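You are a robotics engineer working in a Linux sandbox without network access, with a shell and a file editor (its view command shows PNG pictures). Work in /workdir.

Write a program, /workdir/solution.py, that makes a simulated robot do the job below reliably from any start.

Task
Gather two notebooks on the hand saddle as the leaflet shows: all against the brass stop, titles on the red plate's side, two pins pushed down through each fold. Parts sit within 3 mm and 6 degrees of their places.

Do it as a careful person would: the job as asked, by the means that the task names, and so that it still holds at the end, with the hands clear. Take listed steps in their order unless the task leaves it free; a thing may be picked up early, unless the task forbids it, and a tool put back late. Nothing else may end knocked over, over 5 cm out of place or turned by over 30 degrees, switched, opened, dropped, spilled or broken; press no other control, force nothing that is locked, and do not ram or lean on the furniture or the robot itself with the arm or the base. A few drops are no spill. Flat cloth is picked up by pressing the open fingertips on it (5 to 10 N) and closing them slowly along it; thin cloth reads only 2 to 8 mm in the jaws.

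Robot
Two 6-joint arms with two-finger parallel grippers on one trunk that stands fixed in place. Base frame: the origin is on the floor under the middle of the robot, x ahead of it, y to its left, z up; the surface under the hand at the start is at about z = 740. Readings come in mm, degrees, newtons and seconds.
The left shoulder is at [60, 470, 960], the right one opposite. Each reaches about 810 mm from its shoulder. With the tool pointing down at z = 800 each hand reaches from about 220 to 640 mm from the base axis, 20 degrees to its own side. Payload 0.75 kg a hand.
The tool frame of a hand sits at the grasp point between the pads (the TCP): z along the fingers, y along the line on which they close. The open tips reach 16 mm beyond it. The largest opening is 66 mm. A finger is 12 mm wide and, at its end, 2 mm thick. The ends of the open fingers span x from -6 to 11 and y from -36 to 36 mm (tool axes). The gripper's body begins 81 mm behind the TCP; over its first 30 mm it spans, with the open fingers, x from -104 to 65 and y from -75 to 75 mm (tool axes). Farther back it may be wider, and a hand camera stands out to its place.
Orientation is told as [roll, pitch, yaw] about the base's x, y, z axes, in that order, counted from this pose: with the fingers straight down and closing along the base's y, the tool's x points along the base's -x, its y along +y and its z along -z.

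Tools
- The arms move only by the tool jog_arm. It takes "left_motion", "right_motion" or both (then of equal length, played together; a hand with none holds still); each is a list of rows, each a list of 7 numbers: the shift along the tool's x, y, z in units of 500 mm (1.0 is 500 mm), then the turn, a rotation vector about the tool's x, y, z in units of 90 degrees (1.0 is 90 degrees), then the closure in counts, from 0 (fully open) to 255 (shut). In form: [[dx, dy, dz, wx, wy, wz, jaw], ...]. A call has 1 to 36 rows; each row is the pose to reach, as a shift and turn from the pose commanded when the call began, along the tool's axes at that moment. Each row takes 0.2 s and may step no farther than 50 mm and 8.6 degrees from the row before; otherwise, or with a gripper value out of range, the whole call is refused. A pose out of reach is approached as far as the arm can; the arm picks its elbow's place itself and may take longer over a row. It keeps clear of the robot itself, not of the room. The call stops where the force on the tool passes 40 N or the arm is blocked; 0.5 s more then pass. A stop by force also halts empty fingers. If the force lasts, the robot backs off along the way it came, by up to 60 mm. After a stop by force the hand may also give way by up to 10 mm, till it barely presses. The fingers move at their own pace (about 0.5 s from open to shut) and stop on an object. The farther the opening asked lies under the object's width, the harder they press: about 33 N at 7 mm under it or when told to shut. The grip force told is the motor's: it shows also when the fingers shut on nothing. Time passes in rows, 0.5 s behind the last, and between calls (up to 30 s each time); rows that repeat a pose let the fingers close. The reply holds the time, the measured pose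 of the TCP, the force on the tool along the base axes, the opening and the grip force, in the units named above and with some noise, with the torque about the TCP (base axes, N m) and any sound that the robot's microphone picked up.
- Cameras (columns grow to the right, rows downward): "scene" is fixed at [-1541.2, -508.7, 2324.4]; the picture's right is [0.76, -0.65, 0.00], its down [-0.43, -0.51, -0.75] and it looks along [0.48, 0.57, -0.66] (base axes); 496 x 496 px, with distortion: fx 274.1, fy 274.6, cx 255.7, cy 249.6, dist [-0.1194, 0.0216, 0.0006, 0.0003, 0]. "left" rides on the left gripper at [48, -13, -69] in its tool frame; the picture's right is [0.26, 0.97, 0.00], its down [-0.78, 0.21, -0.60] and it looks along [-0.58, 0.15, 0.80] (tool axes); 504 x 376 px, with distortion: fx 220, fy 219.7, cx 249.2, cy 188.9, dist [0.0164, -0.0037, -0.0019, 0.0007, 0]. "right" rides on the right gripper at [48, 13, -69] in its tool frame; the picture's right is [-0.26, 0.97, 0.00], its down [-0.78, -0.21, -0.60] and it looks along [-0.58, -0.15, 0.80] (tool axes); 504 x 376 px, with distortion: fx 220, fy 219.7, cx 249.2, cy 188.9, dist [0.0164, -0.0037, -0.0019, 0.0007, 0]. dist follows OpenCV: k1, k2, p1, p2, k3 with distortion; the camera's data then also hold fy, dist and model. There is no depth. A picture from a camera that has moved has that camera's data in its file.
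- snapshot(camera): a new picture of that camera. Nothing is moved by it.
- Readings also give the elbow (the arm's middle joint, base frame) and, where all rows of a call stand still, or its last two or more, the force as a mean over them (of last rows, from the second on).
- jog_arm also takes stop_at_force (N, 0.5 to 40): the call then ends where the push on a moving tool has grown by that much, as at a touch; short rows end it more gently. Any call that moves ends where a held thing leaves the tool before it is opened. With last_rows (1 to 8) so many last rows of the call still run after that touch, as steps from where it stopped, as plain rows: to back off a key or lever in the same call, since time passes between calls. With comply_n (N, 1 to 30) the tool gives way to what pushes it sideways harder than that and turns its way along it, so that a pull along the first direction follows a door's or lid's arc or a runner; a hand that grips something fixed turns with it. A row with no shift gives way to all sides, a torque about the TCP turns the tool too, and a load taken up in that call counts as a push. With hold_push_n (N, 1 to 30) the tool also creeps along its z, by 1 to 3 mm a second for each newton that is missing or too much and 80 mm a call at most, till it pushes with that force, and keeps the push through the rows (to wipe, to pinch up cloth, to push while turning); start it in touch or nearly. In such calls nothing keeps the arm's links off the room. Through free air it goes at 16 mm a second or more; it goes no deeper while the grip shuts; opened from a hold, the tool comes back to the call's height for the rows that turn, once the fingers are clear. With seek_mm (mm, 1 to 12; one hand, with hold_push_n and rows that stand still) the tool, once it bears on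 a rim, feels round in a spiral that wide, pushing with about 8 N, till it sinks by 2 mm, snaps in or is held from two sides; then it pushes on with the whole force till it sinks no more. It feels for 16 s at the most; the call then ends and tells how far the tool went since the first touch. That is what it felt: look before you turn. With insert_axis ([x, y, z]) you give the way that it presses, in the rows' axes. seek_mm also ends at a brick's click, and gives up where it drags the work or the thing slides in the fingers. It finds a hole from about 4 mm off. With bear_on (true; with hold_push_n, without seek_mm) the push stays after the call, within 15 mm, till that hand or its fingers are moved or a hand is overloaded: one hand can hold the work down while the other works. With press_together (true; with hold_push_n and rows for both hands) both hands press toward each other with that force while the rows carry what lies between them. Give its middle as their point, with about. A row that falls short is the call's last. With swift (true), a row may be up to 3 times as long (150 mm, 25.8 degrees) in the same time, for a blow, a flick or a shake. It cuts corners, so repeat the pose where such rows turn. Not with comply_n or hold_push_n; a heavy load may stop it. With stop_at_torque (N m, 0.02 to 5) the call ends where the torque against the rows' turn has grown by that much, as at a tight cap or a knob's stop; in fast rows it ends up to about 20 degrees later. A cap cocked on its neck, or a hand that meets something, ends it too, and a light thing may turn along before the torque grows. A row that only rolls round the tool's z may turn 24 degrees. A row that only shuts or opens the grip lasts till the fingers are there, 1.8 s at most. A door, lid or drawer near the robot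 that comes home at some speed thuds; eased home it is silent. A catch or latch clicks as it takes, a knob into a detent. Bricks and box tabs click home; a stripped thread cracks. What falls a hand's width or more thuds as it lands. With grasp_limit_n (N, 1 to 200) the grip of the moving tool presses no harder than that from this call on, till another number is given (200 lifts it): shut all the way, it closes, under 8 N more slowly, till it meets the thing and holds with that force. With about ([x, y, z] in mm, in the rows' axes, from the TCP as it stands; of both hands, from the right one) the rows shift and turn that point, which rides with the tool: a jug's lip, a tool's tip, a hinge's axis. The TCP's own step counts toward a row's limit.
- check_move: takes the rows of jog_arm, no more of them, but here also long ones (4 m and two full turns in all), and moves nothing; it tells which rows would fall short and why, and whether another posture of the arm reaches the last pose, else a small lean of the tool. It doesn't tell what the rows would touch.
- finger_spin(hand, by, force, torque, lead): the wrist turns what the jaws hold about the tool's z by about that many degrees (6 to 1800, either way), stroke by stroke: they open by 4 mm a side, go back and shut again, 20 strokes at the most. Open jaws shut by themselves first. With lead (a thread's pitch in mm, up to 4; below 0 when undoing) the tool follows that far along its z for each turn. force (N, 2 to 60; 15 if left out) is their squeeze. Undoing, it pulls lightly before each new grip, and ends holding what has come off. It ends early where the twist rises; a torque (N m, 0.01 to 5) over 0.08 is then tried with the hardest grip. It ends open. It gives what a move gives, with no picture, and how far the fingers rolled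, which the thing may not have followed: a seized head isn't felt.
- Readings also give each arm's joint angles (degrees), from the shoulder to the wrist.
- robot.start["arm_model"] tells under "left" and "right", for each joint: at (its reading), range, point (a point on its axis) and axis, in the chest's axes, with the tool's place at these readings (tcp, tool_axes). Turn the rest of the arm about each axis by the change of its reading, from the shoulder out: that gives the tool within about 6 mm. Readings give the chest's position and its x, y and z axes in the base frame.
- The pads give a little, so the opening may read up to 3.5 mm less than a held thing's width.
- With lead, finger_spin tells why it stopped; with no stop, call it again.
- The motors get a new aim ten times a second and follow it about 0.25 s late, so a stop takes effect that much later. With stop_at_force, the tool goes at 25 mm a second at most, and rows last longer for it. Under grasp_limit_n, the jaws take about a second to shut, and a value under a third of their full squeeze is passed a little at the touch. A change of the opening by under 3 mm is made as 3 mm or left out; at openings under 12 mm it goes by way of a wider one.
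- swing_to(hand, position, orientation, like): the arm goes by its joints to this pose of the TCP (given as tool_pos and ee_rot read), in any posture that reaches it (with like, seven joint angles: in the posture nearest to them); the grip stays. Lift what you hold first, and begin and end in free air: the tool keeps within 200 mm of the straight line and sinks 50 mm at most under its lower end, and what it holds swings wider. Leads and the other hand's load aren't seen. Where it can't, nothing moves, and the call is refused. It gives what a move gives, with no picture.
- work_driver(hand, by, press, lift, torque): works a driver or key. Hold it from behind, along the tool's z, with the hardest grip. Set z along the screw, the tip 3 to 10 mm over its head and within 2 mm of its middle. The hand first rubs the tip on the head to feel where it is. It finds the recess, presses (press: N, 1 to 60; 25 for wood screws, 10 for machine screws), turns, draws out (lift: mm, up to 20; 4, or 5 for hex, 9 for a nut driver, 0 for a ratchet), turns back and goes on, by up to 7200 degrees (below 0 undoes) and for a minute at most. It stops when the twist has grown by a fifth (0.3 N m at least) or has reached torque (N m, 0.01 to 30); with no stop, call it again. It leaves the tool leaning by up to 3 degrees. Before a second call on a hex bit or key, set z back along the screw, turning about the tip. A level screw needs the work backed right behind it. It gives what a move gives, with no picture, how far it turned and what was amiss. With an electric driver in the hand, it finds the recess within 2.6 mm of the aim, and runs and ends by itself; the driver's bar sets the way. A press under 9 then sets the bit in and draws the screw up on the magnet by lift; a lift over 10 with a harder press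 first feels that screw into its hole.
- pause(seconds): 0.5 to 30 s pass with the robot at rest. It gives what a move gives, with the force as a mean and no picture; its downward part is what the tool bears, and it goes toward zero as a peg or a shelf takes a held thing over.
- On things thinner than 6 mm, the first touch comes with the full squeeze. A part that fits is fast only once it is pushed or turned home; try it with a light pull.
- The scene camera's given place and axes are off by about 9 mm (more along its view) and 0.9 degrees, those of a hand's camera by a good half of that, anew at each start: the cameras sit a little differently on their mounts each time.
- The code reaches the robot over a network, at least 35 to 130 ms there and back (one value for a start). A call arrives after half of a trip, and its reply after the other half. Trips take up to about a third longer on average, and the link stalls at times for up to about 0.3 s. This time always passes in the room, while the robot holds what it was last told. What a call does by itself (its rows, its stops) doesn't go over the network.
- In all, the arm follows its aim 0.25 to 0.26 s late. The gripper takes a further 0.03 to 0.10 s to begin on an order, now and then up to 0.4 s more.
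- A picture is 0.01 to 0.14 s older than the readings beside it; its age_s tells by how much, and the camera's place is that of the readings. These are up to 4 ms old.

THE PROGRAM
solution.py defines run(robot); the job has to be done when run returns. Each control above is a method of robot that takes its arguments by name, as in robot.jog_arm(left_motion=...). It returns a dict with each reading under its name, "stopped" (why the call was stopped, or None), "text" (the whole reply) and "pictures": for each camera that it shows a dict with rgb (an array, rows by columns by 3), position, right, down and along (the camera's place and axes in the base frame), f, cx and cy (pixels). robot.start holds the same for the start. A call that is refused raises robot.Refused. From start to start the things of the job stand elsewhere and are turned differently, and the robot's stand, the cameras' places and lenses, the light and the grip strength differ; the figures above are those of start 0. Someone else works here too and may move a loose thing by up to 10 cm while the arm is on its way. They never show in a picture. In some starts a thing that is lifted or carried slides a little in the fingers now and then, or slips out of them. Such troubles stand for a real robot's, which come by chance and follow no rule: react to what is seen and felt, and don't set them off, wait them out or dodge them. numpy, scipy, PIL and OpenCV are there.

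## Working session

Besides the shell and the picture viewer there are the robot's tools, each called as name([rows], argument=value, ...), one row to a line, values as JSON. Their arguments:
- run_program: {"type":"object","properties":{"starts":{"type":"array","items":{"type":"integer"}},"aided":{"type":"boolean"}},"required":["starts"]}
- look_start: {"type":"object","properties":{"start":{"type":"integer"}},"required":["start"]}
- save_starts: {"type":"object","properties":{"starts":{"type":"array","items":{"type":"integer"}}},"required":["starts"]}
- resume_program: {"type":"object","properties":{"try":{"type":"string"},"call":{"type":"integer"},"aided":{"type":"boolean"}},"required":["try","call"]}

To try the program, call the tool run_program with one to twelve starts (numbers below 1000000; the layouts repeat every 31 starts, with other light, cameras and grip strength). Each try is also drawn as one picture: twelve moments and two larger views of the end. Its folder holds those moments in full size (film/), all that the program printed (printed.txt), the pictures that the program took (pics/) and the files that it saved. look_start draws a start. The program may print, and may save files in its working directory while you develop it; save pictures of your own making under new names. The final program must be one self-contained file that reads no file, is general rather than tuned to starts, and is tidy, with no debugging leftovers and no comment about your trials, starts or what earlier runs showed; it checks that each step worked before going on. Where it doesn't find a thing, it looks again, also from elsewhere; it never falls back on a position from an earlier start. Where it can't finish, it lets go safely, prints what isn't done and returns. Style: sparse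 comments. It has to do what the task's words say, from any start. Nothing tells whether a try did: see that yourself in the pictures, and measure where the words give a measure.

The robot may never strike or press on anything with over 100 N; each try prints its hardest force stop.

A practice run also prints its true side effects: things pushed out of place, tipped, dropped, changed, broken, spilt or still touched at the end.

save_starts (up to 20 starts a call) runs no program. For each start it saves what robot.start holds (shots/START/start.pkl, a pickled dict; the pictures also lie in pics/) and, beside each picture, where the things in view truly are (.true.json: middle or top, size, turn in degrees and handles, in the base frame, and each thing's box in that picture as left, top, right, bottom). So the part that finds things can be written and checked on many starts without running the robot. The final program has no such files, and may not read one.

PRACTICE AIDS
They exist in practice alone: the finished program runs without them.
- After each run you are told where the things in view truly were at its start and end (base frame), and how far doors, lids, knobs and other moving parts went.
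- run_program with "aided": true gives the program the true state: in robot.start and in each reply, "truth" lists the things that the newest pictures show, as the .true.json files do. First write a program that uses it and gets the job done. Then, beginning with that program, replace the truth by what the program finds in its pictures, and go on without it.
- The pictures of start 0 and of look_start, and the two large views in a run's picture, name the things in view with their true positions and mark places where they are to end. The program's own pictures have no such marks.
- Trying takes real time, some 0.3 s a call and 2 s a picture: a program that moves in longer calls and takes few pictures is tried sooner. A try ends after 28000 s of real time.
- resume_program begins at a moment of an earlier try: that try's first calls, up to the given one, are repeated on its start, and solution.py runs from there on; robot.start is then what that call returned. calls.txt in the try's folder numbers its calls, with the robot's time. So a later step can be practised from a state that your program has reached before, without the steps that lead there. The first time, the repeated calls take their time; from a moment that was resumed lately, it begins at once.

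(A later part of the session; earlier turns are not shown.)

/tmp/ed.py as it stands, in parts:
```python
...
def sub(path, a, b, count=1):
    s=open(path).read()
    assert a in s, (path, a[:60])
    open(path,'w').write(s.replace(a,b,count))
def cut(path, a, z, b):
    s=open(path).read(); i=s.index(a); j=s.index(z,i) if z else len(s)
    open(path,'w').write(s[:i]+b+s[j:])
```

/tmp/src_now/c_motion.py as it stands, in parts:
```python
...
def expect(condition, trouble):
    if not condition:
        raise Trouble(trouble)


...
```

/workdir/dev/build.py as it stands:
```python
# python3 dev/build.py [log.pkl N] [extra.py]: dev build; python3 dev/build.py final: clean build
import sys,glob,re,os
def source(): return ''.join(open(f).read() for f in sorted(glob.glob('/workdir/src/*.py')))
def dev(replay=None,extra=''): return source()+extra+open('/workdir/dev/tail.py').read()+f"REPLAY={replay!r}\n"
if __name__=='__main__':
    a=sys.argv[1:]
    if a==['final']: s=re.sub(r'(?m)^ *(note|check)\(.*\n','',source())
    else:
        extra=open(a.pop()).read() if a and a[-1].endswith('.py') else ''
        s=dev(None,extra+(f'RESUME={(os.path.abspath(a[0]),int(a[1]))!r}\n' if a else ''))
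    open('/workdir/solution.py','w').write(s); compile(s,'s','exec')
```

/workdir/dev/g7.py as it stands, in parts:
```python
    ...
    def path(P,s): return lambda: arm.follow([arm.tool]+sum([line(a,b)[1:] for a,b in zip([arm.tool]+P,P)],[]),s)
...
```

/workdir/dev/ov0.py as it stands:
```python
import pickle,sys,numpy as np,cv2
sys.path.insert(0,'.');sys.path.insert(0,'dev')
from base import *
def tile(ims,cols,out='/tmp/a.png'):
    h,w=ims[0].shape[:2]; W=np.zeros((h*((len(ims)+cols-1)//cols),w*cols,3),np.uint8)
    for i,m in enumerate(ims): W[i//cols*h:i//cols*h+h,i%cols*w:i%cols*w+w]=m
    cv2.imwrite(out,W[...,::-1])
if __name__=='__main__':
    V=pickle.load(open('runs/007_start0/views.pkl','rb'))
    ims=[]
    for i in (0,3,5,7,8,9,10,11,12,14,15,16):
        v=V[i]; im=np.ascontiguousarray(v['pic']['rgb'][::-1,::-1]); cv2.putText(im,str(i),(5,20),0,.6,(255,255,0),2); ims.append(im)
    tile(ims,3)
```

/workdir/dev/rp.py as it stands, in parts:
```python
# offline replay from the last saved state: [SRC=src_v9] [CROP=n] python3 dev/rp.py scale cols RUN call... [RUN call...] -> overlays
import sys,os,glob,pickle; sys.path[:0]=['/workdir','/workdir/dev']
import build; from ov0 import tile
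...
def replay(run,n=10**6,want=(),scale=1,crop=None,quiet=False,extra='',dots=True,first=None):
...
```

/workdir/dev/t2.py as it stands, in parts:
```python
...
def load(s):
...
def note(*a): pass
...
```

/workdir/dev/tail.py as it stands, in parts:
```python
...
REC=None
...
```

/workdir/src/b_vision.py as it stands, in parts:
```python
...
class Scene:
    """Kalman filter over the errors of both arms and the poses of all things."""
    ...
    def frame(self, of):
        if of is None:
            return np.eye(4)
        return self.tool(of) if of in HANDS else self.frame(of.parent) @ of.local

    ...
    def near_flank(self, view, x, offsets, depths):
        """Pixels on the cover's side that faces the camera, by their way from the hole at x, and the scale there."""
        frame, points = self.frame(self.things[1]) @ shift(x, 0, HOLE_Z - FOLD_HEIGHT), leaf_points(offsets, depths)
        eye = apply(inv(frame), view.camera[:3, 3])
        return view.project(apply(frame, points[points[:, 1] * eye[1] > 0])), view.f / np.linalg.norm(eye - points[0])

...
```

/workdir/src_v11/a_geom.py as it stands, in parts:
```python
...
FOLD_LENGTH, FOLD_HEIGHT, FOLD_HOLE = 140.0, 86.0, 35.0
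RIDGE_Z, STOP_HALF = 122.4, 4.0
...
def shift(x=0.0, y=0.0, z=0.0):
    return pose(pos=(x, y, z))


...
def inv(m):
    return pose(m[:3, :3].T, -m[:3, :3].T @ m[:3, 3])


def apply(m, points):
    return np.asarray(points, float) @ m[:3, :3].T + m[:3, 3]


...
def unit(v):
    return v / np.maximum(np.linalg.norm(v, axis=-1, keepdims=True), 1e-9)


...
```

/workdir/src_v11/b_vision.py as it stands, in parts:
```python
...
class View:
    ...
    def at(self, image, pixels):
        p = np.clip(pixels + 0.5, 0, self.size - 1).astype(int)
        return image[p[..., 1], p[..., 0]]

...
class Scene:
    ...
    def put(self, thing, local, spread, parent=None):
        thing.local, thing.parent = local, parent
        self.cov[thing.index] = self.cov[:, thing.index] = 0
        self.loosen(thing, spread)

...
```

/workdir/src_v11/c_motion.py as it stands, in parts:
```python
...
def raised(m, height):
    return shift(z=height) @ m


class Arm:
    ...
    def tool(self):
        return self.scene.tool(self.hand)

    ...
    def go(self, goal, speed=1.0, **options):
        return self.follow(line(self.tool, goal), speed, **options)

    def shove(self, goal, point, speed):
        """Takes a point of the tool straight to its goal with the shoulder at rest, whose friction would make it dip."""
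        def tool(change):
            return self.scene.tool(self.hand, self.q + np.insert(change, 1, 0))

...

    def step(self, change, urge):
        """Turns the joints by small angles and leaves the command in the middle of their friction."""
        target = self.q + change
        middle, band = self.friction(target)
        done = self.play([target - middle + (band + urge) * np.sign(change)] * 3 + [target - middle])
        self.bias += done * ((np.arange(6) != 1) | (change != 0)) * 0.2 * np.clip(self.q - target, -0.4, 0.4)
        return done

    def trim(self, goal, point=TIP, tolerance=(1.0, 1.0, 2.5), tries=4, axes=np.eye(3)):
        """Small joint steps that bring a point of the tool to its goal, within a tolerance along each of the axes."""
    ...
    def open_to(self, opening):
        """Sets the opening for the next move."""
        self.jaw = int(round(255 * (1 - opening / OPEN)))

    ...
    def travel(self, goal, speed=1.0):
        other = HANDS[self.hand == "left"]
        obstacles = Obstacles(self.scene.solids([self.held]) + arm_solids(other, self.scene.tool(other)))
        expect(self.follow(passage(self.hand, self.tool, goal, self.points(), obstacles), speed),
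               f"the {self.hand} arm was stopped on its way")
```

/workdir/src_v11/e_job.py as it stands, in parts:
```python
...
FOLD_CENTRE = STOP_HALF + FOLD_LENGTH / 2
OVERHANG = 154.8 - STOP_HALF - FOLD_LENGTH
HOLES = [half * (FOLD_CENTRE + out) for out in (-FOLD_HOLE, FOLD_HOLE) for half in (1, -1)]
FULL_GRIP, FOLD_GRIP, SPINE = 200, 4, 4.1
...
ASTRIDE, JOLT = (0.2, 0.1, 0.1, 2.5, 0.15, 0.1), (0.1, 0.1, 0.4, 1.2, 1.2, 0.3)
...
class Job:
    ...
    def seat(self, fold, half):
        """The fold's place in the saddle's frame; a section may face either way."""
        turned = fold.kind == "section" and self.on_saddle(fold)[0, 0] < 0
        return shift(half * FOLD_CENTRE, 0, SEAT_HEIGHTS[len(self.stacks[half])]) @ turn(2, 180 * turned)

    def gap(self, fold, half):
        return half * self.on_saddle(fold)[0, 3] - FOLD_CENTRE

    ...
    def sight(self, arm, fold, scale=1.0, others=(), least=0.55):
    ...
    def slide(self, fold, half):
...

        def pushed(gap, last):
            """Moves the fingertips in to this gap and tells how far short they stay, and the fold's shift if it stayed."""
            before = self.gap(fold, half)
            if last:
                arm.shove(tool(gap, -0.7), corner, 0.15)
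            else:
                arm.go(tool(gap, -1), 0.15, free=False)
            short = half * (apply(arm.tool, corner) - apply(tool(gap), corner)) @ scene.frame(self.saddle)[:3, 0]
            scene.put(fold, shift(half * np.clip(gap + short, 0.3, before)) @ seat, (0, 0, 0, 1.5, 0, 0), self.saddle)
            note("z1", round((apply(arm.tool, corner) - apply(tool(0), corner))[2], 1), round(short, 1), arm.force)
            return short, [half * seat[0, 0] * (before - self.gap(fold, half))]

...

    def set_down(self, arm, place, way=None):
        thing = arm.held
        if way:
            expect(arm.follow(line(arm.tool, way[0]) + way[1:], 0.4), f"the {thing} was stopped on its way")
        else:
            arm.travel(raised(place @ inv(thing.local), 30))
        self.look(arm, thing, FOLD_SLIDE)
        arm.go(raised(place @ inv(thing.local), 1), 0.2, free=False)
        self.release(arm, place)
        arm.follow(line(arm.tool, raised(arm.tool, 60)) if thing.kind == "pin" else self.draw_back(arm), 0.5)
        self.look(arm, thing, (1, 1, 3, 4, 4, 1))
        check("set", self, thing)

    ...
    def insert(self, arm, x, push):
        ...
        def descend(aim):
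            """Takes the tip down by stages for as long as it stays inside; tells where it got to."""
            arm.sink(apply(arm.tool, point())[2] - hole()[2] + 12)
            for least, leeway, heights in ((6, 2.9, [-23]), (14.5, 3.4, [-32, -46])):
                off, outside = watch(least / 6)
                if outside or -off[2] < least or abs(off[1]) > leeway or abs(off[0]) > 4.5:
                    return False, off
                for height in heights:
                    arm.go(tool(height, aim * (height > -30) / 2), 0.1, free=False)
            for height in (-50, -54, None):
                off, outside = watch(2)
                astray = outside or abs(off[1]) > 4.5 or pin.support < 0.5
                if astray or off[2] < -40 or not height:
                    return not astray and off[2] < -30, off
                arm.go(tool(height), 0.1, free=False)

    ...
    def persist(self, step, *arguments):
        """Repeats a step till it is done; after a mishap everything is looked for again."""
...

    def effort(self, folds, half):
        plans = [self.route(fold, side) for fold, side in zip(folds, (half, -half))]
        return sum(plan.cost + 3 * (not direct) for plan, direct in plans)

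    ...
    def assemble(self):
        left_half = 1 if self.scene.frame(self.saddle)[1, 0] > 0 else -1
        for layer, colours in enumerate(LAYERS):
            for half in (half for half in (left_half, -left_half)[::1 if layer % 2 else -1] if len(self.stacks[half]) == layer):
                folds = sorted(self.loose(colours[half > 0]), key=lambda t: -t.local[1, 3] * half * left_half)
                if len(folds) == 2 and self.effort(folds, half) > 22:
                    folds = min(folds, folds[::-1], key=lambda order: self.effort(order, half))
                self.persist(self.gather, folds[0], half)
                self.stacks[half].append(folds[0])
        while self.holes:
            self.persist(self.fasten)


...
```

```bash
cd /workdir; python3 - <<'EOF'
import sys; sys.path[:0]=['dev']
from ed import sub,cut
E='src/e_job.py'
cut(E,'        def pushed(gap, last):','    def set_down','''        def pushed():
            """Moves the fold to where the fingertips are; tells their gap, and the fold's shift in case it has stayed."""
            before, reached = self.gap(fold, half), half * apply(inv(scene.frame(self.saddle)) @ arm.tool, corner)[0] - FOLD_END
            scene.put(fold, shift(half * np.clip(reached, 0.3, max(before, 0.3))) @ seat, (0, 0, 0, 1.5, 0, 0), self.saddle)
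            note("z1", round((apply(arm.tool, corner) - apply(tool(0), corner))[2], 1), round(reached, 1), arm.force)
            return reached, [half * seat[0, 0] * (before - self.gap(fold, half))]

        arm.open_to(0)
        arm.travel(tool(max(self.gap(fold, half) + 12, OVERHANG + 8), 30))
        self.sight(arm, fold)
        for attempt in range(6):
            home = self.gap(fold, half) < min(1.0 + 0.4 * attempt, 2.2)
            if home or attempt == 5:
                break
            expect(arm.go(tool(max(self.gap(fold, half) + 7, OVERHANG + 4)), 0.3), f"the way to the {fold} is blocked")
            self.sight(arm, fold)
            if self.gap(fold, half) > OVERHANG + 6:
                arm.go(tool(OVERHANG + 4, -1), 0.15, free=False)
                self.sight(arm, fold, others=pushed()[1])
            arm.trim(tool(OVERHANG + 4), corner, (2.5, 1.5, max(room / 2 - 1.5, 0.8)), tries=6)
            note("z0", round((apply(arm.tool, corner) - apply(tool(0), corner))[2], 1))
            if self.stacks[half]:
                arm.shove(tool(-1.5 - 0.7 * attempt, -0.7), corner, 0.15)
            else:
                # On the bare saddle, a fold springs up when it is squeezed against the stop.
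                arm.shove(tool(1.5, -0.7), corner, 0.15)
                arm.creep(tool(0.8 - 0.3 * attempt, -0.7), corner, -half * scene.frame(self.saddle)[:3, 0])
            reached, unmoved = pushed()
            arm.shove(tool(reached + 5, 1), corner, 0.2)
            arm.go(tool(OVERHANG + 4, 25), 0.4, free=False)
            self.sight(arm, fold, others=unmoved)
            note("pushed", f"{depth:.1f} reached {reached:.1f} gap {self.gap(fold, half):.1f}")
            depth = np.clip(depth + (-1 if reached > 6.5 else 1) * (self.gap(fold, half) > 4), -1, room + 1)
        arm.go(raised(arm.tool, 30), 0.6)
        return home

''')
sub(E,'''OVERHANG = 154.8 - STOP_HALF - FOLD_LENGTH
''','''FOLD_END = STOP_HALF + FOLD_LENGTH
OVERHANG = 154.8 - FOLD_END
''')
sub(E,'''                self.persist(self.gather, folds[0], half)
                self.stacks[half].append(folds[0])
''','''                self.stack(folds[0], half)
                if self.stacks[-half] and (self.mishaps or not layer):
                    self.review(-half)
''')
sub(E,'''    def effort(self''','''    def stack(self, fold, half):
        self.persist(self.gather, fold, half)
        self.stacks[half].append(fold)

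    def review(self, half):
        """Makes sure that the top fold of this half has not been knocked away from the stop."""
        fold = self.stacks[half].pop()
        self.scene.put(fold, shift(half * 2) @ self.seat(fold, half), ASTRIDE, self.saddle)
        self.stack(fold, half)

    def effort(self''')
C='src/c_motion.py'
sub(C,'''    def step(self, change, urge):''','''    def creep(self, goal, point, way):
        """Takes a point of the tool up to its goal along a way, by small steps that stay short of it."""
        for _ in range(5):
            rest = (apply(goal, point) - apply(self.tool, point)) @ way
            if not 0.3 < rest < 5:
                break
            self.trim(shift(*way * min(0.8 * rest, 1.5)) @ self.tool, point, (0.2, 0.2, 1), 1)

    def step(self, change, urge):''')
EOF
grep -n "pin plan" runs/043_start98/notes.txt; cat dev/n.sh; dev/n.sh 043_start96 655 794 170 | head -60
```

```text
301:[571] pin plan 39.0 left 0.3 along28 across11 off39 cam+1
332:[711] pin plan -39.0 left 3.0 along38 across27 off-39 cam+1
365:[853] pin plan 109.0 left 0.0 along17 across10 off109 cam+1
380:[893] pin plan -109.0 right 3.4 along-8 across55 off-109 cam-1
#!/bin/bash
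# compact notes: n.sh run from to
awk -F'[][]' -v a=${2:-0} -v b=${3:-99999} '{k=$2+0} k>=a&&k<=b' runs/$1/notes.txt | sed -E 's/\[ +/[/g; s/ +/ /g; s/([0-9])\.0([] ])/\1\2/g' | cut -c1-${4:-160}
[655] pin plan -39 left 0.8 along-22 across-28 off-39 cam-1
[658] pick red sup1.00/26 S0.75/155 est[-21.2 -130.8 28.5] rpy[-0.3 -3.3 -88.1] true[-22.4 -130.9 30] y0 t4
[660] pick red sup1.00/30 S0.84/146 est[-20.9 -130.4 28.4] rpy[-0.2 -3.9 -88.1] true[-22.4 -130.9 30] y0 t4
[662] pick red sup0.94/35 S0.78/111 est[-20.8 -130.1 28.5] rpy[-0.1 -4.2 -88.1] true[-22.4 -130.9 30] y0 t4
[667] grip 11.5
[669] held red sup0.81/21 S0.82/135 est[-21.1 -130.7 69.3] rpy[-1.7 -1.5 -88.4] true[-23.4 -131.9 71] y0 t0 hand[12.8 -2.9 29] F[0.6 -0.1 -5.2] o11.5
[671] saddle 83 0.92
[672] post [178.6 -41.7 51.1] own [-5 -8.7 -0]
[676] tip 0.73/22 [5.2 0.9 6.8] 0.8 -2 err[0 0.4 -0.2] tilt1/1
[686] tip 0.73/22 [1 1.9 10.1] 0 -2.25 err[-0.2 0 -1] tilt2/2
[690] tip 0.73/22 [-0.6 1.8 9.1] 0.3 -2.25 err[0.4 0.1 -0.9] tilt2/2
[694] tip 0.78/23 [-0.9 2 8.1] -2.3 -2 err[0 0.3 -0.9] tilt2/2
[697] tip 0.83/23 [-1.7 1.6 10.6] -1.2 -2 err[0.4 0.1 -0.4] tilt2/2
[703] tip 0.75/24 [-1.7 1.1 5.3] 0.4 -1.75 err[0.5 0.6 -0.7] tilt2/2
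[710] tip 0.77/22 [-1.2 1.7 6.2] 0.6 -2 err[0.1 -0 -0.8] tilt2/2
[715] tip 0.68/22 [-0.7 2.4 6] 1.8 -1.75 err[0.4 0.6 -0] tilt1/2
[720] odd teal0.24/55
[720] tip 0.87/23 [-1.3 0.1 -6] 7.4 None err[0.9 0.8 -0.1] tilt5/5
[723] tip 0.79/14 [1.2 -0.5 -23.8] -0.5 None err[1.3 -0.3 -0.8] tilt2/1
[727] tip 0.00/0 [0.4 0.2 -42.2] 10.7 None err[1.3 0.1 -0.3] tilt1/2
[727] MISS [-1.5 0]
[730] tip 0.57/21 [-0.4 2.5 1.3] -4.3 None err[0.1 0.4 0.2] tilt3/3
[740] tip 0.55/22 [-2.6 2 8.3] -1.2 -2 err[-0.4 0.7 0.2] tilt2/2
[745] tip 0.50/22 [-2.2 1.8 7.8] -0.9 -1.75 err[0 0.5 -0.2] tilt2/2
[749] tip 0.45/22 [-0.3 2.9 10.1] -0.1 -1.75 err[-0.3 0.1 0.1] tilt3/3
[759] tip 0.50/22 [-1.8 0.8 6.2] -2.4 -2 err[0.3 0.6 0.2] tilt2/2
[762] tip 0.59/22 [-1.7 0.2 -5.2] 7.7 None err[-0.2 0.6 -0.2] tilt1/2
[762] MISS [-2.3 -0]
[765] tip 0.73/22 [-3.3 2 2] -2.2 None err[-0.4 0.2 -0] tilt1/1
[771] tip 0.59/22 [-1.1 2.1 8] -1.2 -3.5 err[-0.2 0.1 -0] tilt1/1
[780] tip 0.68/22 [-1.8 0.9 4.8] -1.7 -3.5 err[0 0.2 -0.2] tilt0/1
[783] tip 0.89/18 [-3.3 -0.9 -15.8] 0.8 None err[0.2 0.2 0.2] tilt1/1
[786] tip 1.00/15 [-0.1 -0.4 -22.7] 0.5 None err[0.8 -0.3 -0.7] tilt1/1
[790] tip 1.00/7 [1.1 1.2 -41.7] 7.5 None err[0.8 0.9 0.3] tilt1/1
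[793] done red sup1.00/28 S0.91/55 est[-38.6 -0.5 126.2] rpy[0.2 0 0] true[-39 -0.4 127] y26 t2
[794] pin plan 109 right 0 along13 across-16 off109 cam+1
```

```bash
cd /workdir; dev/n.sh 043_start98 571 853 130; echo; grep -n "pin plan" runs/043_start97/notes.txt; SRC=src_v10 CROP=200 OMP_NUM_THREADS=1 OPENBLAS_NUM_THREADS=1 timeout 300 python3 dev/rp.py 2 4 043_start96 714 715 719 720 722 723 726 727
```

```text
[571] pin plan 39 left 0.3 along28 across11 off39 cam+1
[574] pick red sup1.00/24 S0.71/103 est[57.4 213.4 29.4] rpy[1.1 -3.2 61.6] true[57.7 212.8 30] y-26 t4
[576] pick red sup1.00/29 S0.70/81 est[57.3 213.4 29.6] rpy[0.8 -3.6 61.6] true[57.7 212.8 30] y-26 t4
[578] pick red sup1.00/35 S0.73/51 est[57 213.3 29.7] rpy[0.4 -3.9 61.6] true[57.7 212.8 30] y-26 t4
[582] grip 11.5
[584] held red sup0.81/21 S0.70/92 est[57.1 212.5 68.9] rpy[-0.3 -0.8 61.2] true[57.7 212.8 69] y-27 t3 hand[14.3 3.1 31] F[-0.1 -
[586] saddle 152 0.86
[587] post [-133.4 125.9 50.9] own [8.9 4.6 0]
[591] tip 0.91/22 [-1.8 -1.5 12.5] -0.2 1 err[-0.5 -0.5 -0.5] tilt1/1
[600] tip 0.91/22 [-0.2 -1.6 7.6] -2.5 1 err[-0.9 0.3 -0.4] tilt0/1
[604] tip 0.82/22 [-1.2 -1.2 7] 0.3 0.75 err[-1.2 -0.8 0] tilt1/1
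[614] tip 0.95/22 [0.8 -0.5 5.9] -0.3 0.75 err[-0.3 -0 -0.1] tilt1/1
[619] tip 1.00/22 [0.9 -1.1 5.5] -0.6 0.75 err[-1 -0.1 -0.5] tilt1/1
[623] tip 0.91/22 [0.6 -1.4 6.9] -1.1 0.75 err[-0.4 -0.6 -0.1] tilt1/1
[631] tip 0.95/22 [0.5 -1.2 7.3] -2.3 0.75 err[-0.4 -0.3 -0.7] tilt1/1
[634] tip 0.95/22 [0.2 -1.3 7.7] 0.1 0.75 err[-0.7 -0.5 -0.3] tilt1/1
[637] odd purple0.35/37
[638] tip 0.74/23 [-0.1 -2 -5.1] 7.3 None err[-1.1 0.3 -0.1] tilt2/2
[638] MISS [0.7 0]
[641] tip 0.91/23 [-1.1 -2.4 9.5] 0.4 0.75 err[-0.3 -0 0.5] tilt0/1
[650] tip 0.87/23 [1.4 -0.7 6] -0.6 0.75 err[-0.5 -0.6 -0] tilt0/1
[658] tip 0.96/23 [0.3 -0.6 6.6] -0.6 0.75 err[-0.8 0.3 -0.4] tilt0/1
[661] tip 0.96/23 [0.3 -1.4 6.5] -1.7 0.5 err[-0.8 -0.4 -0.5] tilt0/1
[671] tip 0.91/23 [1.3 -0.2 5.9] -2 0.75 err[-1.2 0.3 -0.1] tilt0/1
[681] tip 0.96/23 [-1 -2.4 7.4] 0.9 0.5 err[-1.2 -0.3 0.4] tilt1/1
[691] tip 0.91/23 [0.6 -1.7 7.5] 0.1 0.75 err[-1.1 -0 0.5] tilt1/1
[696] tip 0.83/23 [0.8 -1.2 6] 1.2 0.75 err[-0.1 -0 0] tilt1/1
[700] tip 0.80/20 [2.2 0.4 -14] 0 None err[-0.5 -0.6 -0.1] tilt1/1
[703] tip 0.75/16 [0.2 -0.1 -22] -0.6 None err[-0.5 -0.3 -0] tilt0/2
[707] tip 1.00/8 [-1.7 -1.2 -41.9] 8.3 None err[-1.7 -0.4 0.1] tilt1/0
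[710] done red sup0.96/26 S0.95/83 est[38.8 0.4 125.4] rpy[-0 0 -0] true[40.3 1.2 127] y2 t2
[711] pin plan -39 left 3 along38 across27 off-39 cam+1
[714] pick red sup1.00/30 S0.72/122 est[77.3 141.6 29.1] rpy[0.8 -3.1 61.6] true[77.8 142.1 30] y-26 t4
[716] pick red sup1.00/36 S0.75/116 est[76.6 141.4 29.1] rpy[0.6 -3.5 61.6] true[77.8 142.1 30] y-26 t4
[718] pick red sup1.00/40 S0.74/85 est[76.5 141.3 29.4] rpy[0.5 -3.6 61.6] true[77.8 142.1 30] y-26 t4
[723] grip 11.2
[725] held red sup1.00/28 S0.76/131 est[75.1 139.8 67.9] rpy[0.2 -0.7 61.5] true[75.5 139.9 68] y-26 t3 hand[19.3 3.2 26.9] F[-0.2
[727] saddle 22 0.95
[728] saddle 116 0.73
[729] post [-133.7 125.6 50.7] own [8.1 5.9 -0]
[733] tip 0.97/31 [1 -5.3 10.5] -1.7 None err[0.7 1.7 -0.5] tilt1/7
[743] tip 1.00/31 [-2 -3 7.9] -0.8 None err[0.7 1 -1.1] tilt2/8
[753] tip 0.97/30 [-2 -2.1 5.9] 0.3 0.75 err[0.9 -0 -1.1] tilt3/8
[762] tip 0.79/29 [-3.6 -4 7.1] 0.3 1.5 err[-0.5 -1.2 -1.1] tilt7/8
[770] tip 0.79/29 [-0.9 -1.3 4.5] -0.6 None err[-0.8 -0.1 -0.7] tilt7/8
[780] tip 0.79/29 [-2 0.7 7.5] -0.3 None err[-0.7 0 -0.7] tilt7/7
[789] tip 0.86/29 [-0.1 -1 6.3] 0.4 None err[-0.7 -0.7 -0.9] tilt6/7
[792] tip 0.62/24 [0.5 -0.6 -14.1] 1.6 None err[-0.4 0.3 -0.3] tilt5/6
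[795] tip 0.83/18 [5.7 -0 -27] 0.6 None err[1.4 -0.1 -1.2] tilt6/2
[795] MISS [0.6 0]
[798] tip 0.97/31 [-1.1 0 8.5] -2.2 -1.25 err[0.3 0.7 -0.6] tilt3/7
[802] tip 0.94/31 [-1.7 -1.7 7.8] 0.1 None err[0 0.6 -1.2] tilt2/8
[805] tip 0.97/30 [-2.3 -2.6 6.1] -1.1 None err[-0.3 -0.4 -1] tilt3/8
[813] tip 0.97/30 [-1.7 -1.2 6.6] -1.3 -1 err[-0.7 -0.8 -0.5] tilt3/7
[816] tip 0.97/30 [-2 -1.2 7.1] -1.2 None err[-0.6 0.1 -1] tilt3/7
[819] tip 1.00/30 [-2.4 -1.4 7.3] -0.8 None err[-0.8 -0.1 -0.7] tilt3/7
[829] tip 0.97/30 [-0.4 -2.1 5.1] 0.1 None err[-1 -0.1 -0.9] tilt3/7
[835] tip 1.00/30 [-2.3 -1.7 6.7] -0.1 None err[-0.9 -0.3 -1.4] tilt3/8
[842] tip 0.96/24 [1.8 0.5 -15.1] 1.3 None err[-0.1 0.4 -1.1] tilt1/6
[844] refit 0.43 0.61 104 [-0.2 -0.8 -0.9]
[845] tip 0.83/18 [-1.5 -1.8 -23.7] 3.7 None err[0.1 0.5 -0.8] tilt4/4
[849] tip 0.75/8 [-0.7 0.6 -43.2] 5.7 None err[0 0.7 -1.2] tilt2/1
[852] odd teal0.39/36
[852] done red sup1.00/34 S0.58/24 est[-39.8 2.8 125.5] rpy[0.1 0.1 0] true[-38.5 0.1 127] y12 t3
[853] pin plan 109 left 0 along17 across10 off109 cam+1

292:[481] pin plan 39.0 right 0.0 along10 across-17 off39 cam+1
369:[658] pin plan -39.0 right 0.3 along16 across-20 off-39 cam+1
382:[692] pin plan 109.0 right 0.0 along10 across-17 off109 cam+1
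398:[734] pin plan -109.0 left 0.2 along-19 across-17 off-109 cam-1
```

View /tmp/a.png

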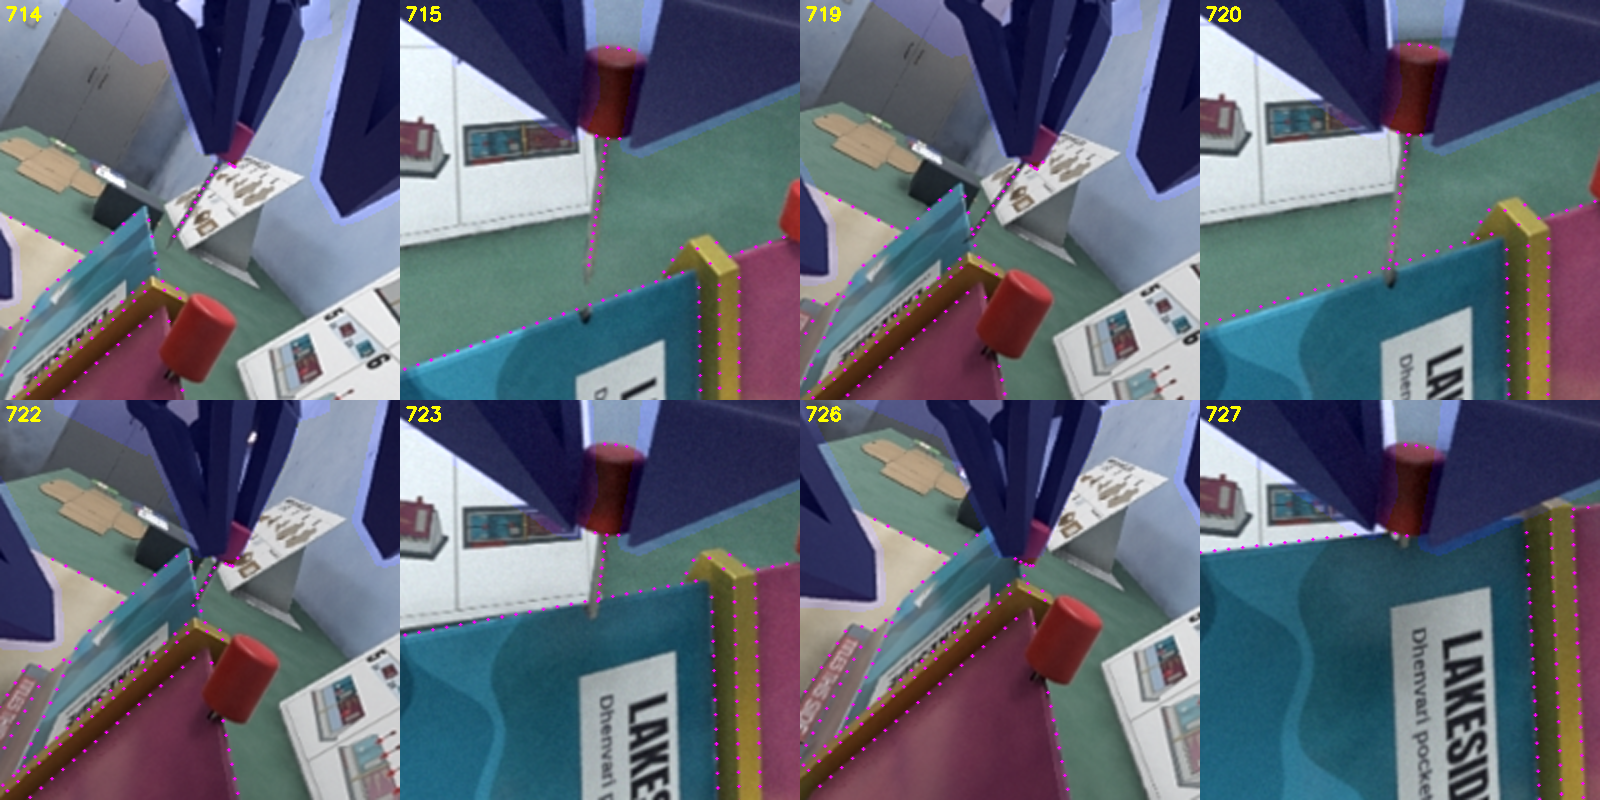

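```bash
cd /workdir; python3 - <<'EOF'
import sys; sys.path[:0]=['dev']
from ed import sub,cut
E='src/e_job.py'
sub(E,"astray = outside or abs(off[1]) > 4.5 or pin.support < 0.5","astray = outside or abs(off[1]) > 4.5 or (pin.support < 0.5 and pin.samples > 8)")
EOF
dev/n.sh 043_start97 440 660 130
```

```text
[440] pick teal sup0.91/43 S0.70/63 est[-74 -0.3 95.9] rpy[0.3 -0 0] true[-75.2 0.6 96] y0 t0
[440] facing 5.5
[440] pushed 5 short 3.6 gap -0.0
[441] plan purple cover 1 right 1.2 True LEAF along40 across-20 off65 cam-1 [0 0 0 106 0 60]
[442] passage 37.5 1080 31
[444] pick purple sup0.97/60 S0.00/0 est[257.5 -54.5 41.4] rpy[-0.9 -0.5 12.4] true[255.9 -58.5 43] y11 t0
[444] facing 3.7
[446] pick purple sup1.00/66 S0.00/0 est[256.1 -55.1 41.5] rpy[-0.4 -0 12.3] true[255.9 -58.5 43] y11 t0
[446] facing 4.0
[448] pick purple sup0.90/71 S0.00/0 est[256.3 -55.4 41.7] rpy[-0.2 0.2 12.3] true[255.9 -58.5 43] y11 t0
[448] facing 4.0
[450] leaf 0.0
[453] held purple sup1.00/64 S0.93/14 est[257.1 -55 88.9] rpy[0.3 0.1 12.3] true[255.9 -58.5 91] y11 t1 hand[65.9 -10.4 40.9] F[1.
[455] held purple sup1.00/64 S0.64/22 est[105.3 -1.7 203.4] rpy[0.8 0 0.1] true[105.1 -3.2 204] y-1 t1 hand[65.8 -10.9 41.9] F[-6.
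[455] saddle 34 0.76
[457] held purple sup0.92/64 S0.66/32 est[107.6 1.8 153.6] rpy[1.1 0.3 0] true[107.5 0.6 154] y-1 t1 hand[66 -10.9 42.3] F[0 -0.2 
[459] refit 0.58 0.96 70 [0.8 -0.1 -2.5]
[459] held purple sup0.91/64 S0.96/70 est[106.7 1 118.4] rpy[0.3 0.3 -0.8] true[107.4 -0.4 119] y-1 t1 hand[65.6 -10.3 41.8] F[-2 
[463] left purple sup0.89/53 S0.88/113 est[108.1 0.2 96] rpy[-0.1 0 0] true[107.4 -0.4 96] y0 t0
[463] slide plan purple cover right 0.1 along21 across-32 off73 cam-1
[465] pick purple sup0.85/47 S0.67/15 est[107.9 0.2 96] rpy[-0.1 0.1 -0] true[107.4 -0.4 96] y0 t0
[465] facing 4.5
[467] pick purple sup0.95/74 S0.30/10 est[107.6 0.2 96] rpy[-0.2 0.1 -0] true[107.4 -0.4 96] y0 t0
[467] facing 5.5
[469] z1 0.6 -0.6 [3.6 1.5 0.4]
[470] pick purple sup0.97/70 S0.87/45 est[89.1 -0.1 96] rpy[0.1 0 -0] true[88.3 -0.7 95] y0 t0
[470] facing 6.4
[470] z0 2.0
[471] z1 -0.3 2.7 [3.1 0.1 0.5]
[474] pick purple sup0.93/46 S0.97/65 est[75.8 0.2 96] rpy[-0.2 0 0] true[75.2 -0.6 96] y0 t0
[474] facing 7.2
[474] pushed 6 short 2.7 gap 1.8
[476] pick purple sup0.95/58 S1.00/77 est[75.8 0.2 96] rpy[-0.2 0 -0] true[75.2 -0.6 96] y0 t0
[476] facing 8.1
[476] z0 1.9
[477] z1 0.1 1.4 [3.3 0 0.3]
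[480] pick purple sup1.00/45 S0.97/63 est[74 0.2 96] rpy[-0.2 -0 0] true[74.2 -0.5 96] y0 t0
[480] facing 8.7
[480] pushed 6 short 1.4 gap 0.0
[481] pin plan 39 right 0 along10 across-17 off39 cam+1
[483] pick red sup1.00/20 S0.72/137 est[-64 -171.7 29.7] rpy[3.4 -3.4 85.2] true[-65.2 -172 30] y-5 t4
[485] pick red sup1.00/23 S0.71/122 est[-64.3 -171.6 29.7] rpy[4.1 -3.7 85.1] true[-65.2 -172 30] y-5 t4
[487] pick red sup1.00/28 S0.74/107 est[-64.5 -171.5 30] rpy[4.5 -3.8 85.1] true[-65.2 -172 30] y-5 t4
[490] grip 11.8
[492] held red sup0.94/16 S0.69/124 est[-64.7 -171.4 69.6] rpy[4.9 -4.3 85.1] true[-65.2 -172 70] y-9 t4 hand[3.4 -4.1 34.5] F[-0.
[494] saddle 204 0.93
[495] post [-206.5 74.3 109.2] own [3.3 -9.4 0]
[499] tip 0.93/15 [-2.1 1.2 13] 1.9 0.5 err[-0.2 0.6 -0] tilt0/2
[504] tip 0.87/15 [-0.2 0.8 6.2] 2 0.5 err[0.5 0.6 0.2] tilt1/3
[507] tip 0.71/14 [1 -0.2 -12.1] -0.9 None err[0.4 0.4 0.9] tilt3/4
[507] outside 19.0
[510] tip 0.82/11 [-0.4 0.2 -20.9] -0.6 None err[0.2 -0.1 0.1] tilt1/1
[510] outside 31.0
[510] MISS [0.5 0]
[513] tip 0.81/16 [-0.1 3.4 11.1] -1.4 0.5 err[-0.2 1.8 0.1] tilt2/1
[517] tip 0.93/15 [0.5 -0.6 8.8] -2.4 0.5 err[0.5 0.6 0.8] tilt0/1
[520] tip 0.80/15 [-0.1 1.3 9.4] 0.9 0.5 err[-0 0.2 0.4] tilt1/1
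[523] tip 0.71/14 [1 0 -11] 2.4 None err[-0.3 0.8 1] tilt1/2
[526] tip 0.69/13 [-0.3 0.4 -19.4] 2.1 None err[0.3 0.2 0.6] tilt1/2
[526] outside 21.0
[530] tip 0.88/8 [-0.7 0.9 -41.8] 9.4 None err[0.3 0 0.2] tilt1/1
[530] outside 28.0
[530] MISS [1.4 -0]
[533] tip 0.87/15 [0.3 1.6 12.6] -3.8 0.5 err[-0 1 0.6] tilt0/2
[539] tip 0.87/15 [-1.5 0.9 6.1] 2 0.5 err[0.1 0.7 0.1] tilt1/2
[542] tip 0.57/14 [-0.1 -0.6 -11.3] 2.6 None err[0.1 0 0.7] tilt3/4
[545] tip 0.91/11 [-0.7 -0.1 -21.9] -0.2 None err[0.2 0.2 0.1] tilt0/1
[545] outside 26.0
[549] tip 0.86/7 [-0.7 1 -41.9] 12.9 None err[0.2 0.2 0.1] tilt0/2
[549] outside 28.0
[549] MISS [-0.2 -0.2]
[552] tip 0.87/15 [-1.1 0.6 8.3] -4.1 0.25 err[0.2 0.9 0.3] tilt1/2
[556] tip 0.93/15 [0.5 0.4 9.1] -0.9 0.5 err[0.7 0.2 1] tilt2/2
[559] tip 0.93/15 [0.9 0.7 9.2] -0.5 0.5 err[0.1 0.6 1.1] tilt1/2
[562] tip 0.71/14 [1.4 -0.8 -12.5] -1 None err[0.2 0.1 0.5] tilt3/4
[562] outside 25.0
[565] tip 0.82/11 [-1.2 5.2 -21.7] 0.7 None err[-0.7 1.8 0.1] tilt6/1
[565] outside 26.0
[565] MISS [2.1 -0.4]
[568] tip 0.73/15 [3 -3.1 7.7] -3.2 1.25 err[0.1 0.5 0.6] tilt4/7
[572] tip 0.73/15 [1.6 -0.1 6.1] -0.7 1.75 err[0.4 0.1 1] tilt4/6
[575] odd purple0.26/72
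[575] tip 0.73/15 [1.9 -1.1 -4.7] 6.4 None err[0.4 0.8 0.1] tilt5/7
[575] MISS [2.8 -1.2]
[578] tip 0.87/15 [1.4 0.9 10.1] 0.9 1.75 err[-0.1 0.8 0.1] tilt1/2
[582] tip 0.87/15 [0.5 0.4 8.6] -1 1.75 err[-0.1 0.2 0.6] tilt1/2
[585] tip 0.71/14 [2.8 -0.8 -10.7] 0 None err[-0.3 0.1 0.3] tilt3/4
[585] outside 22.0
[588] tip 0.92/12 [0.9 0.2 -20] 0.2 None err[0.4 -0.2 1] tilt1/1
[588] outside 27.0
[588] MISS [1.4 -0.6]
[591] tip 0.87/15 [-0.5 0.9 8.9] -4.1 1.25 err[0.5 0.5 0.9] tilt1/0
[599] tip 0.87/15 [1.1 1.3 8.1] -2.6 1.5 err[0.5 0.9 1.1] tilt2/0
[602] tip 0.79/14 [2.2 -0.1 -11.9] 0.2 None err[-0 0.6 1.1] tilt0/2
[602] outside 22.0
[605] tip 0.82/11 [-0.9 4.1 -22.8] 3.5 None err[-0.6 1.4 0.2] tilt4/2
[605] outside 26.0
[605] MISS [2 -0.5]
[608] tip 0.73/15 [1.4 -1.5 8.4] -2.6 1.25 err[-0.4 0.7 0.3] tilt4/6
[611] tip 0.73/15 [0.8 0.1 10.7] -2.1 1 err[-0.1 0.1 0.6] tilt3/5
[614] tip 0.73/15 [0.6 1.3 -4.8] 5.8 None err[0.1 1.1 1.1] tilt4/8
[614] MISS [1.8 -1.2]
[614] TROUBLE a pin does not find its hole
[625] survey [5.8, 5.5, 8.7] [1.0, 1.6, 1.6, 1.6, 1.6, 1.7, 1.6, 1.4, 1.3, 1.3, 0.0, 1.5, 0]
[634] survey [5.8, 5.5, 8.7] [1.4, 1.6, 1.6, 1.6, 1.6, 1.7, 1.6, 1.4, 1.3, 1.5, 1.4, 1.5, 1.5]
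[636] saddle 199 0.89
[637] post [-206.6 73.9 109.2] own [3.5 -9.4 0]
[641] tip 0.73/15 [-0.5 3.3 11.1] 0.5 0.5 err[0.1 0.4 1.1] tilt1/2
[644] tip 0.81/16 [-0.7 1.4 9.3] -2.2 0.75 err[-0 0.7 1.3] tilt0/2
[647] tip 0.86/14 [1.7 -0.3 -13.5] 0.4 None err[-0.3 0.3 0.5] tilt3/4
[647] outside 23.0
[650] tip 0.83/12 [-0 0.6 -22.4] 0.1 None err[-0.3 -0 0.6] tilt0/1
[650] outside 24.0
[654] tip 0.86/7 [-0.8 1.4 -41.6] 9.1 None err[0.1 0.4 0.4] tilt1/2
[654] outside 22.0
[657] done red sup1.00/22 S0.85/85 est[38.4 1 127.2] rpy[0.7 0.1 -0] true[38.2 0.7 127] y-34 t2
[658] pin plan -39 right 0.3 along16 across-20 off-39 cam+1
```

```bash
cd /workdir; SRC=src_v10 CROP=100 OMP_NUM_THREADS=1 OPENBLAS_NUM_THREADS=1 timeout 300 python3 dev/rp.py 4 4 043_start97 506 507 509 510 529 530 564 565; grep -h -B1 -A1 outside runs/04[0-3]*/notes.txt | grep -v start97 | cut -c1-110 | sed -E 's/ +/ /g' | head -70
```

```text
[648] tip 1.00/25 [ -0.2 -1.1 -10.3] -0.5 err[-0.8 -0.4 -0.3] tilt1/2
[648] outside 2.0
[648] outside 10.0
[650] refit 0.61 0.66 105 [ 0.1 0.0 -0.4 -0.6 -1.4 0.0]
--
[651] tip 1.00/23 [ 0.2 -2.6 -15.5] 0.9 err[0.1 0.0 0.5] tilt1/0
[651] outside 5.0
[651] outside 5.0
[653] refit 0.67 0.82 104 [0.3 0.0 0.4 0.0 0.9 0.1]
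[654] tip 1.00/14 [ -0.8 -3.0 -32.1] 2.6 err[ 0.1 -1.0 -1.1] tilt1/0
[654] outside 5.0
[654] outside 4.0
[658] tip 1.00/8 [ -1.0 -0.7 -42.6] 3.4 err[ 0.2 -0.5 -0.6] tilt0/1
[658] outside 5.0
[658] outside 5.0
[658] MISS [ 0.0 -3.0]
--
[687] tip 1.00/25 [ -0.4 -0.7 -10.2] 1.2 err[-0.2 -0.5 -0.2] tilt1/3
[687] outside 2.0
[687] outside 8.0
[690] tip 1.00/22 [ 0.6 -1.3 -17.0] -0.1 err[ 0.1 0.1 -0.0] tilt1/0
[690] outside 3.0
[690] outside 6.0
[693] tip 1.00/14 [ -1.2 -3.1 -34.3] 1.8 err[-0.0 -1.4 -0.3] tilt2/1
[693] outside 6.0
[693] outside 5.0
[697] tip 0.88/8 [ -0.8 0.3 -41.7] 3.9 err[1.2 1.0 0.3] tilt1/2
[697] outside 3.0
[697] outside 6.0
[697] MISS [0.0 0.0]
--
[720] tip 1.00/26 [ -1.1 -7.1 -11.5] 0.1 err[-0.6 -0.5 0.5] tilt3/0
[720] outside 4.0
[720] outside 7.0
[720] WOULDMISS
[723] tip 0.89/18 [ -0.1 -3.4 -25.1] 3.9 err[-0.4 2.9 -0.1] tilt1/7
[723] outside 4.0
[723] outside 5.0
[727] tip 0.83/12 [ -0.2 -5.8 -36.2] 4.2 err[-1.2 4.1 0.7] tilt3/12
[727] outside 4.0
[727] outside 6.0
[727] MISS [ 0.0 -2.2]
--
[776] tip 1.00/25 [ 0.4 -4.3 -9.4] 1.8 err[-0.7 0.1 0.4] tilt6/6
[776] outside 4.0
[776] outside 8.0
[776] WOULDMISS
[779] tip 1.00/21 [ -0.3 -4.0 -17.5] 0.5 err[-0.9 2.1 0.5] tilt1/4
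[779] outside 5.0
[779] outside 9.0
[779] WOULDMISS
[782] tip 1.00/19 [ -1.2 -4.8 -22.7] 0.6 err[-0.4 1.9 0.3] tilt1/5
[782] outside 4.0
[782] outside 6.0
[782] WOULDMISS
[786] tip 1.00/10 [ -1.8 -5.7 -39.7] 3.9 err[-0.5 5.3 0.3] tilt3/13
[786] outside 5.0
[786] outside 5.0
[786] MISS [ 0.0 -3.5]
--
[808] tip 1.00/18 [ -0.1 -5.4 -13.7] 0.8 err[-0.8 -2.2 0.5] tilt13/8
[808] outside 3.0
[808] outside 9.0
[808] WOULDMISS
--
[811] tip 0.67/12 [ 0.4 -17.1 -33.0] 1.7 err[ 0.9 -6.8 -0.2] tilt17/2
[811] outside 5.0
[811] outside 6.0
[811] WOULDMISS
--
```

View /tmp/a.png

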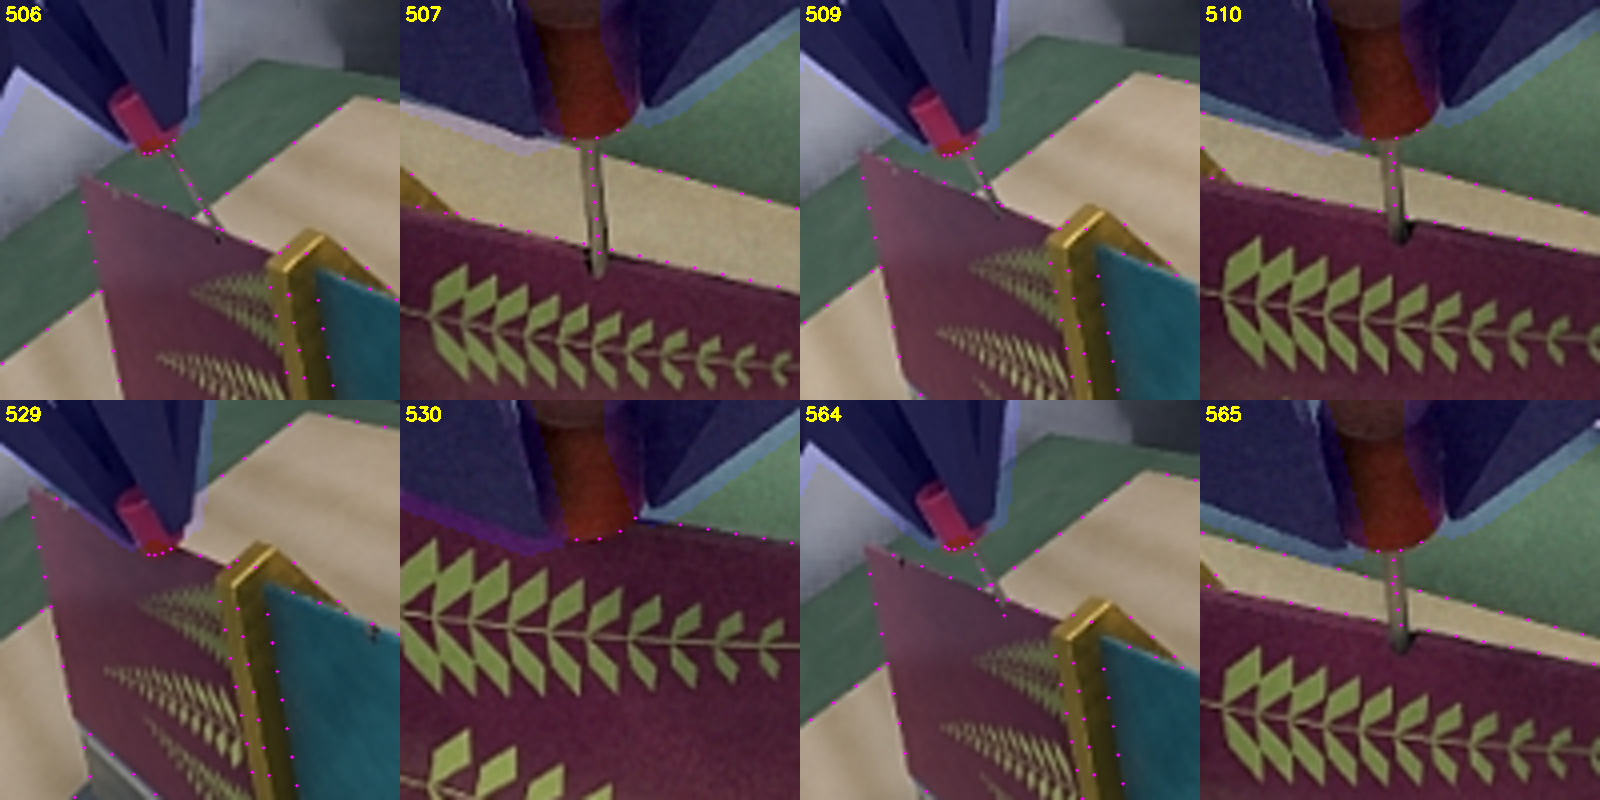

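```bash
cd /workdir; for f in runs/04[0-3]*/notes.txt; do awk -v f=$f '/ outside /{if($3>17) printf "%s%s ", $1,$3} END{print f}' $f; done | grep '^\['
```

```text
[385]43.0 [391]25.0 [394]18.0 [469]24.0 [500]26.0 [518]18.0 [522]20.0 runs/042_start59/notes.txt
[476]21.0 [494]26.0 [524]22.0 [538]21.0 [541]28.0 [597]43.0 [607]35.0 [689]25.0 [704]19.0 [707]31.0 [730]27.0 [742]19.0 [745]29.0 [785]19.0 [803]23.0 [806]25.0 [810]24.0 runs/042_start71/notes.txt
[589]19.0 [592]18.0 [675]18.0 [687]20.0 [717]20.0 [720]18.0 [755]20.0 [758]22.0 [770]25.0 [773]20.0 [800]18.0 [864]25.0 [873]30.0 [894]18.0 [897]24.0 [967]21.0 [1011]18.0 [1026]24.0 [1070]26.0 [1109]36.0 [1231]18.0 [1231]42.0 [1327]33.0 [1380]31.0 [1428]26.0 [1428]42.0 [1510]22.0 [1510]37.0 [1537]19.0 [1537]24.0 [1553]22.0 [1564]20.0 [1564]36.0 [1580]20.0 [1580]29.0 [1593]35.0 runs/043_start100/notes.txt
[560]22.0 runs/043_start101/notes.txt
[700]23.0 [703]26.0 [707]22.0 runs/043_start103/notes.txt
[561]52.0 runs/043_start104/notes.txt
[532]20.0 [535]23.0 runs/043_start95/notes.txt
[507]19.0 [510]31.0 [526]21.0 [530]28.0 [545]26.0 [549]28.0 [562]25.0 [565]26.0 [585]22.0 [588]27.0 [602]22.0 [605]26.0 [647]23.0 [650]24.0 [654]22.0 runs/043_start97/notes.txt
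```

```bash
cd /workdir; cat > /tmp/o1.py <<'EOF'
import sys,pickle; sys.path[:0]=['/workdir','/workdir/dev']
import rp
EX='''
OUT=[]
_so=Scene.shaft_outside
def so(self,view,x,depth):
    pixels, scale = self.near_flank(view, x, [0], np.linspace(5, np.clip(depth, 6, 16), 8))
    across = unit(pixels[-1] - pixels[0])[::-1] * (-1, 1) * scale
    pixels = pixels + np.arange(-11, 11.1, 0.5)[:, None, None] * across
    hue = np.where(view.at(view.clear, pixels), view.at(view.tone[..., 0], pixels), np.nan)
    left, right = np.nan_to_num(hue[6:-6] - hue[:-12]), np.nan_to_num(hue[6:-6] - hue[12:])
    s=np.minimum(abs(left), abs(right)) * (left * right > 0)
    if np.median(s,1).max()>20:
        c=pixels[22,4].astype(int); a=np.clip(c-25,0,view.size-50)
        im=np.ascontiguousarray(cv2.resize(view.image[a[1]:a[1]+50,a[0]:a[0]+50].astype(np.uint8),None,fx=3,fy=3,interpolation=cv2.INTER_CUBIC)[::-1,::-1])
        cv2.putText(im,f"{len(REC.log)} {np.median(s,1).max():.0f} {np.percentile(s,25,1).max():.0f} {s.min(1).max():.0f}",(2,12),0,.45,(255,255,0),1); OUT.append(im)
    return _so(self,view,x,depth)
Scene.shaft_outside=so
'''
G,_=rp.replay(sys.argv[1],int(sys.argv[3]),(),extra=EX,first=int(sys.argv[2]),quiet=True)
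pickle.dump(G['OUT'],open(f'/tmp/o_{sys.argv[1]}_{sys.argv[2]}.pkl','wb'))
EOF
export OMP_NUM_THREADS=1 OPENBLAS_NUM_THREADS=1; rm -f /tmp/o_04*
(SRC=src_v9 timeout 200 python3 /tmp/o1.py 042_start59 385 392; SRC=src_v9 timeout 200 python3 /tmp/o1.py 042_start71 541 750;  SRC=src_v10 timeout 100 python3 /tmp/o1.py 043_start104 561 562 ) >/dev/null 2>&1 &
(SRC=src_v10 timeout 200 python3 /tmp/o1.py 043_start97 507 590; SRC=src_v10 timeout 250 python3 /tmp/o1.py 043_start100 1231 1600) >/dev/null 2>&1; wait
python3 -c "
import pickle,glob,sys; sys.path[:0]=['dev']
from ov0 import tile
ims=sum([pickle.load(open(f,'rb')) for f in sorted(glob.glob('/tmp/o_04*'))],[]); print(len(ims)); tile(ims,10)"
```

```text
15
```

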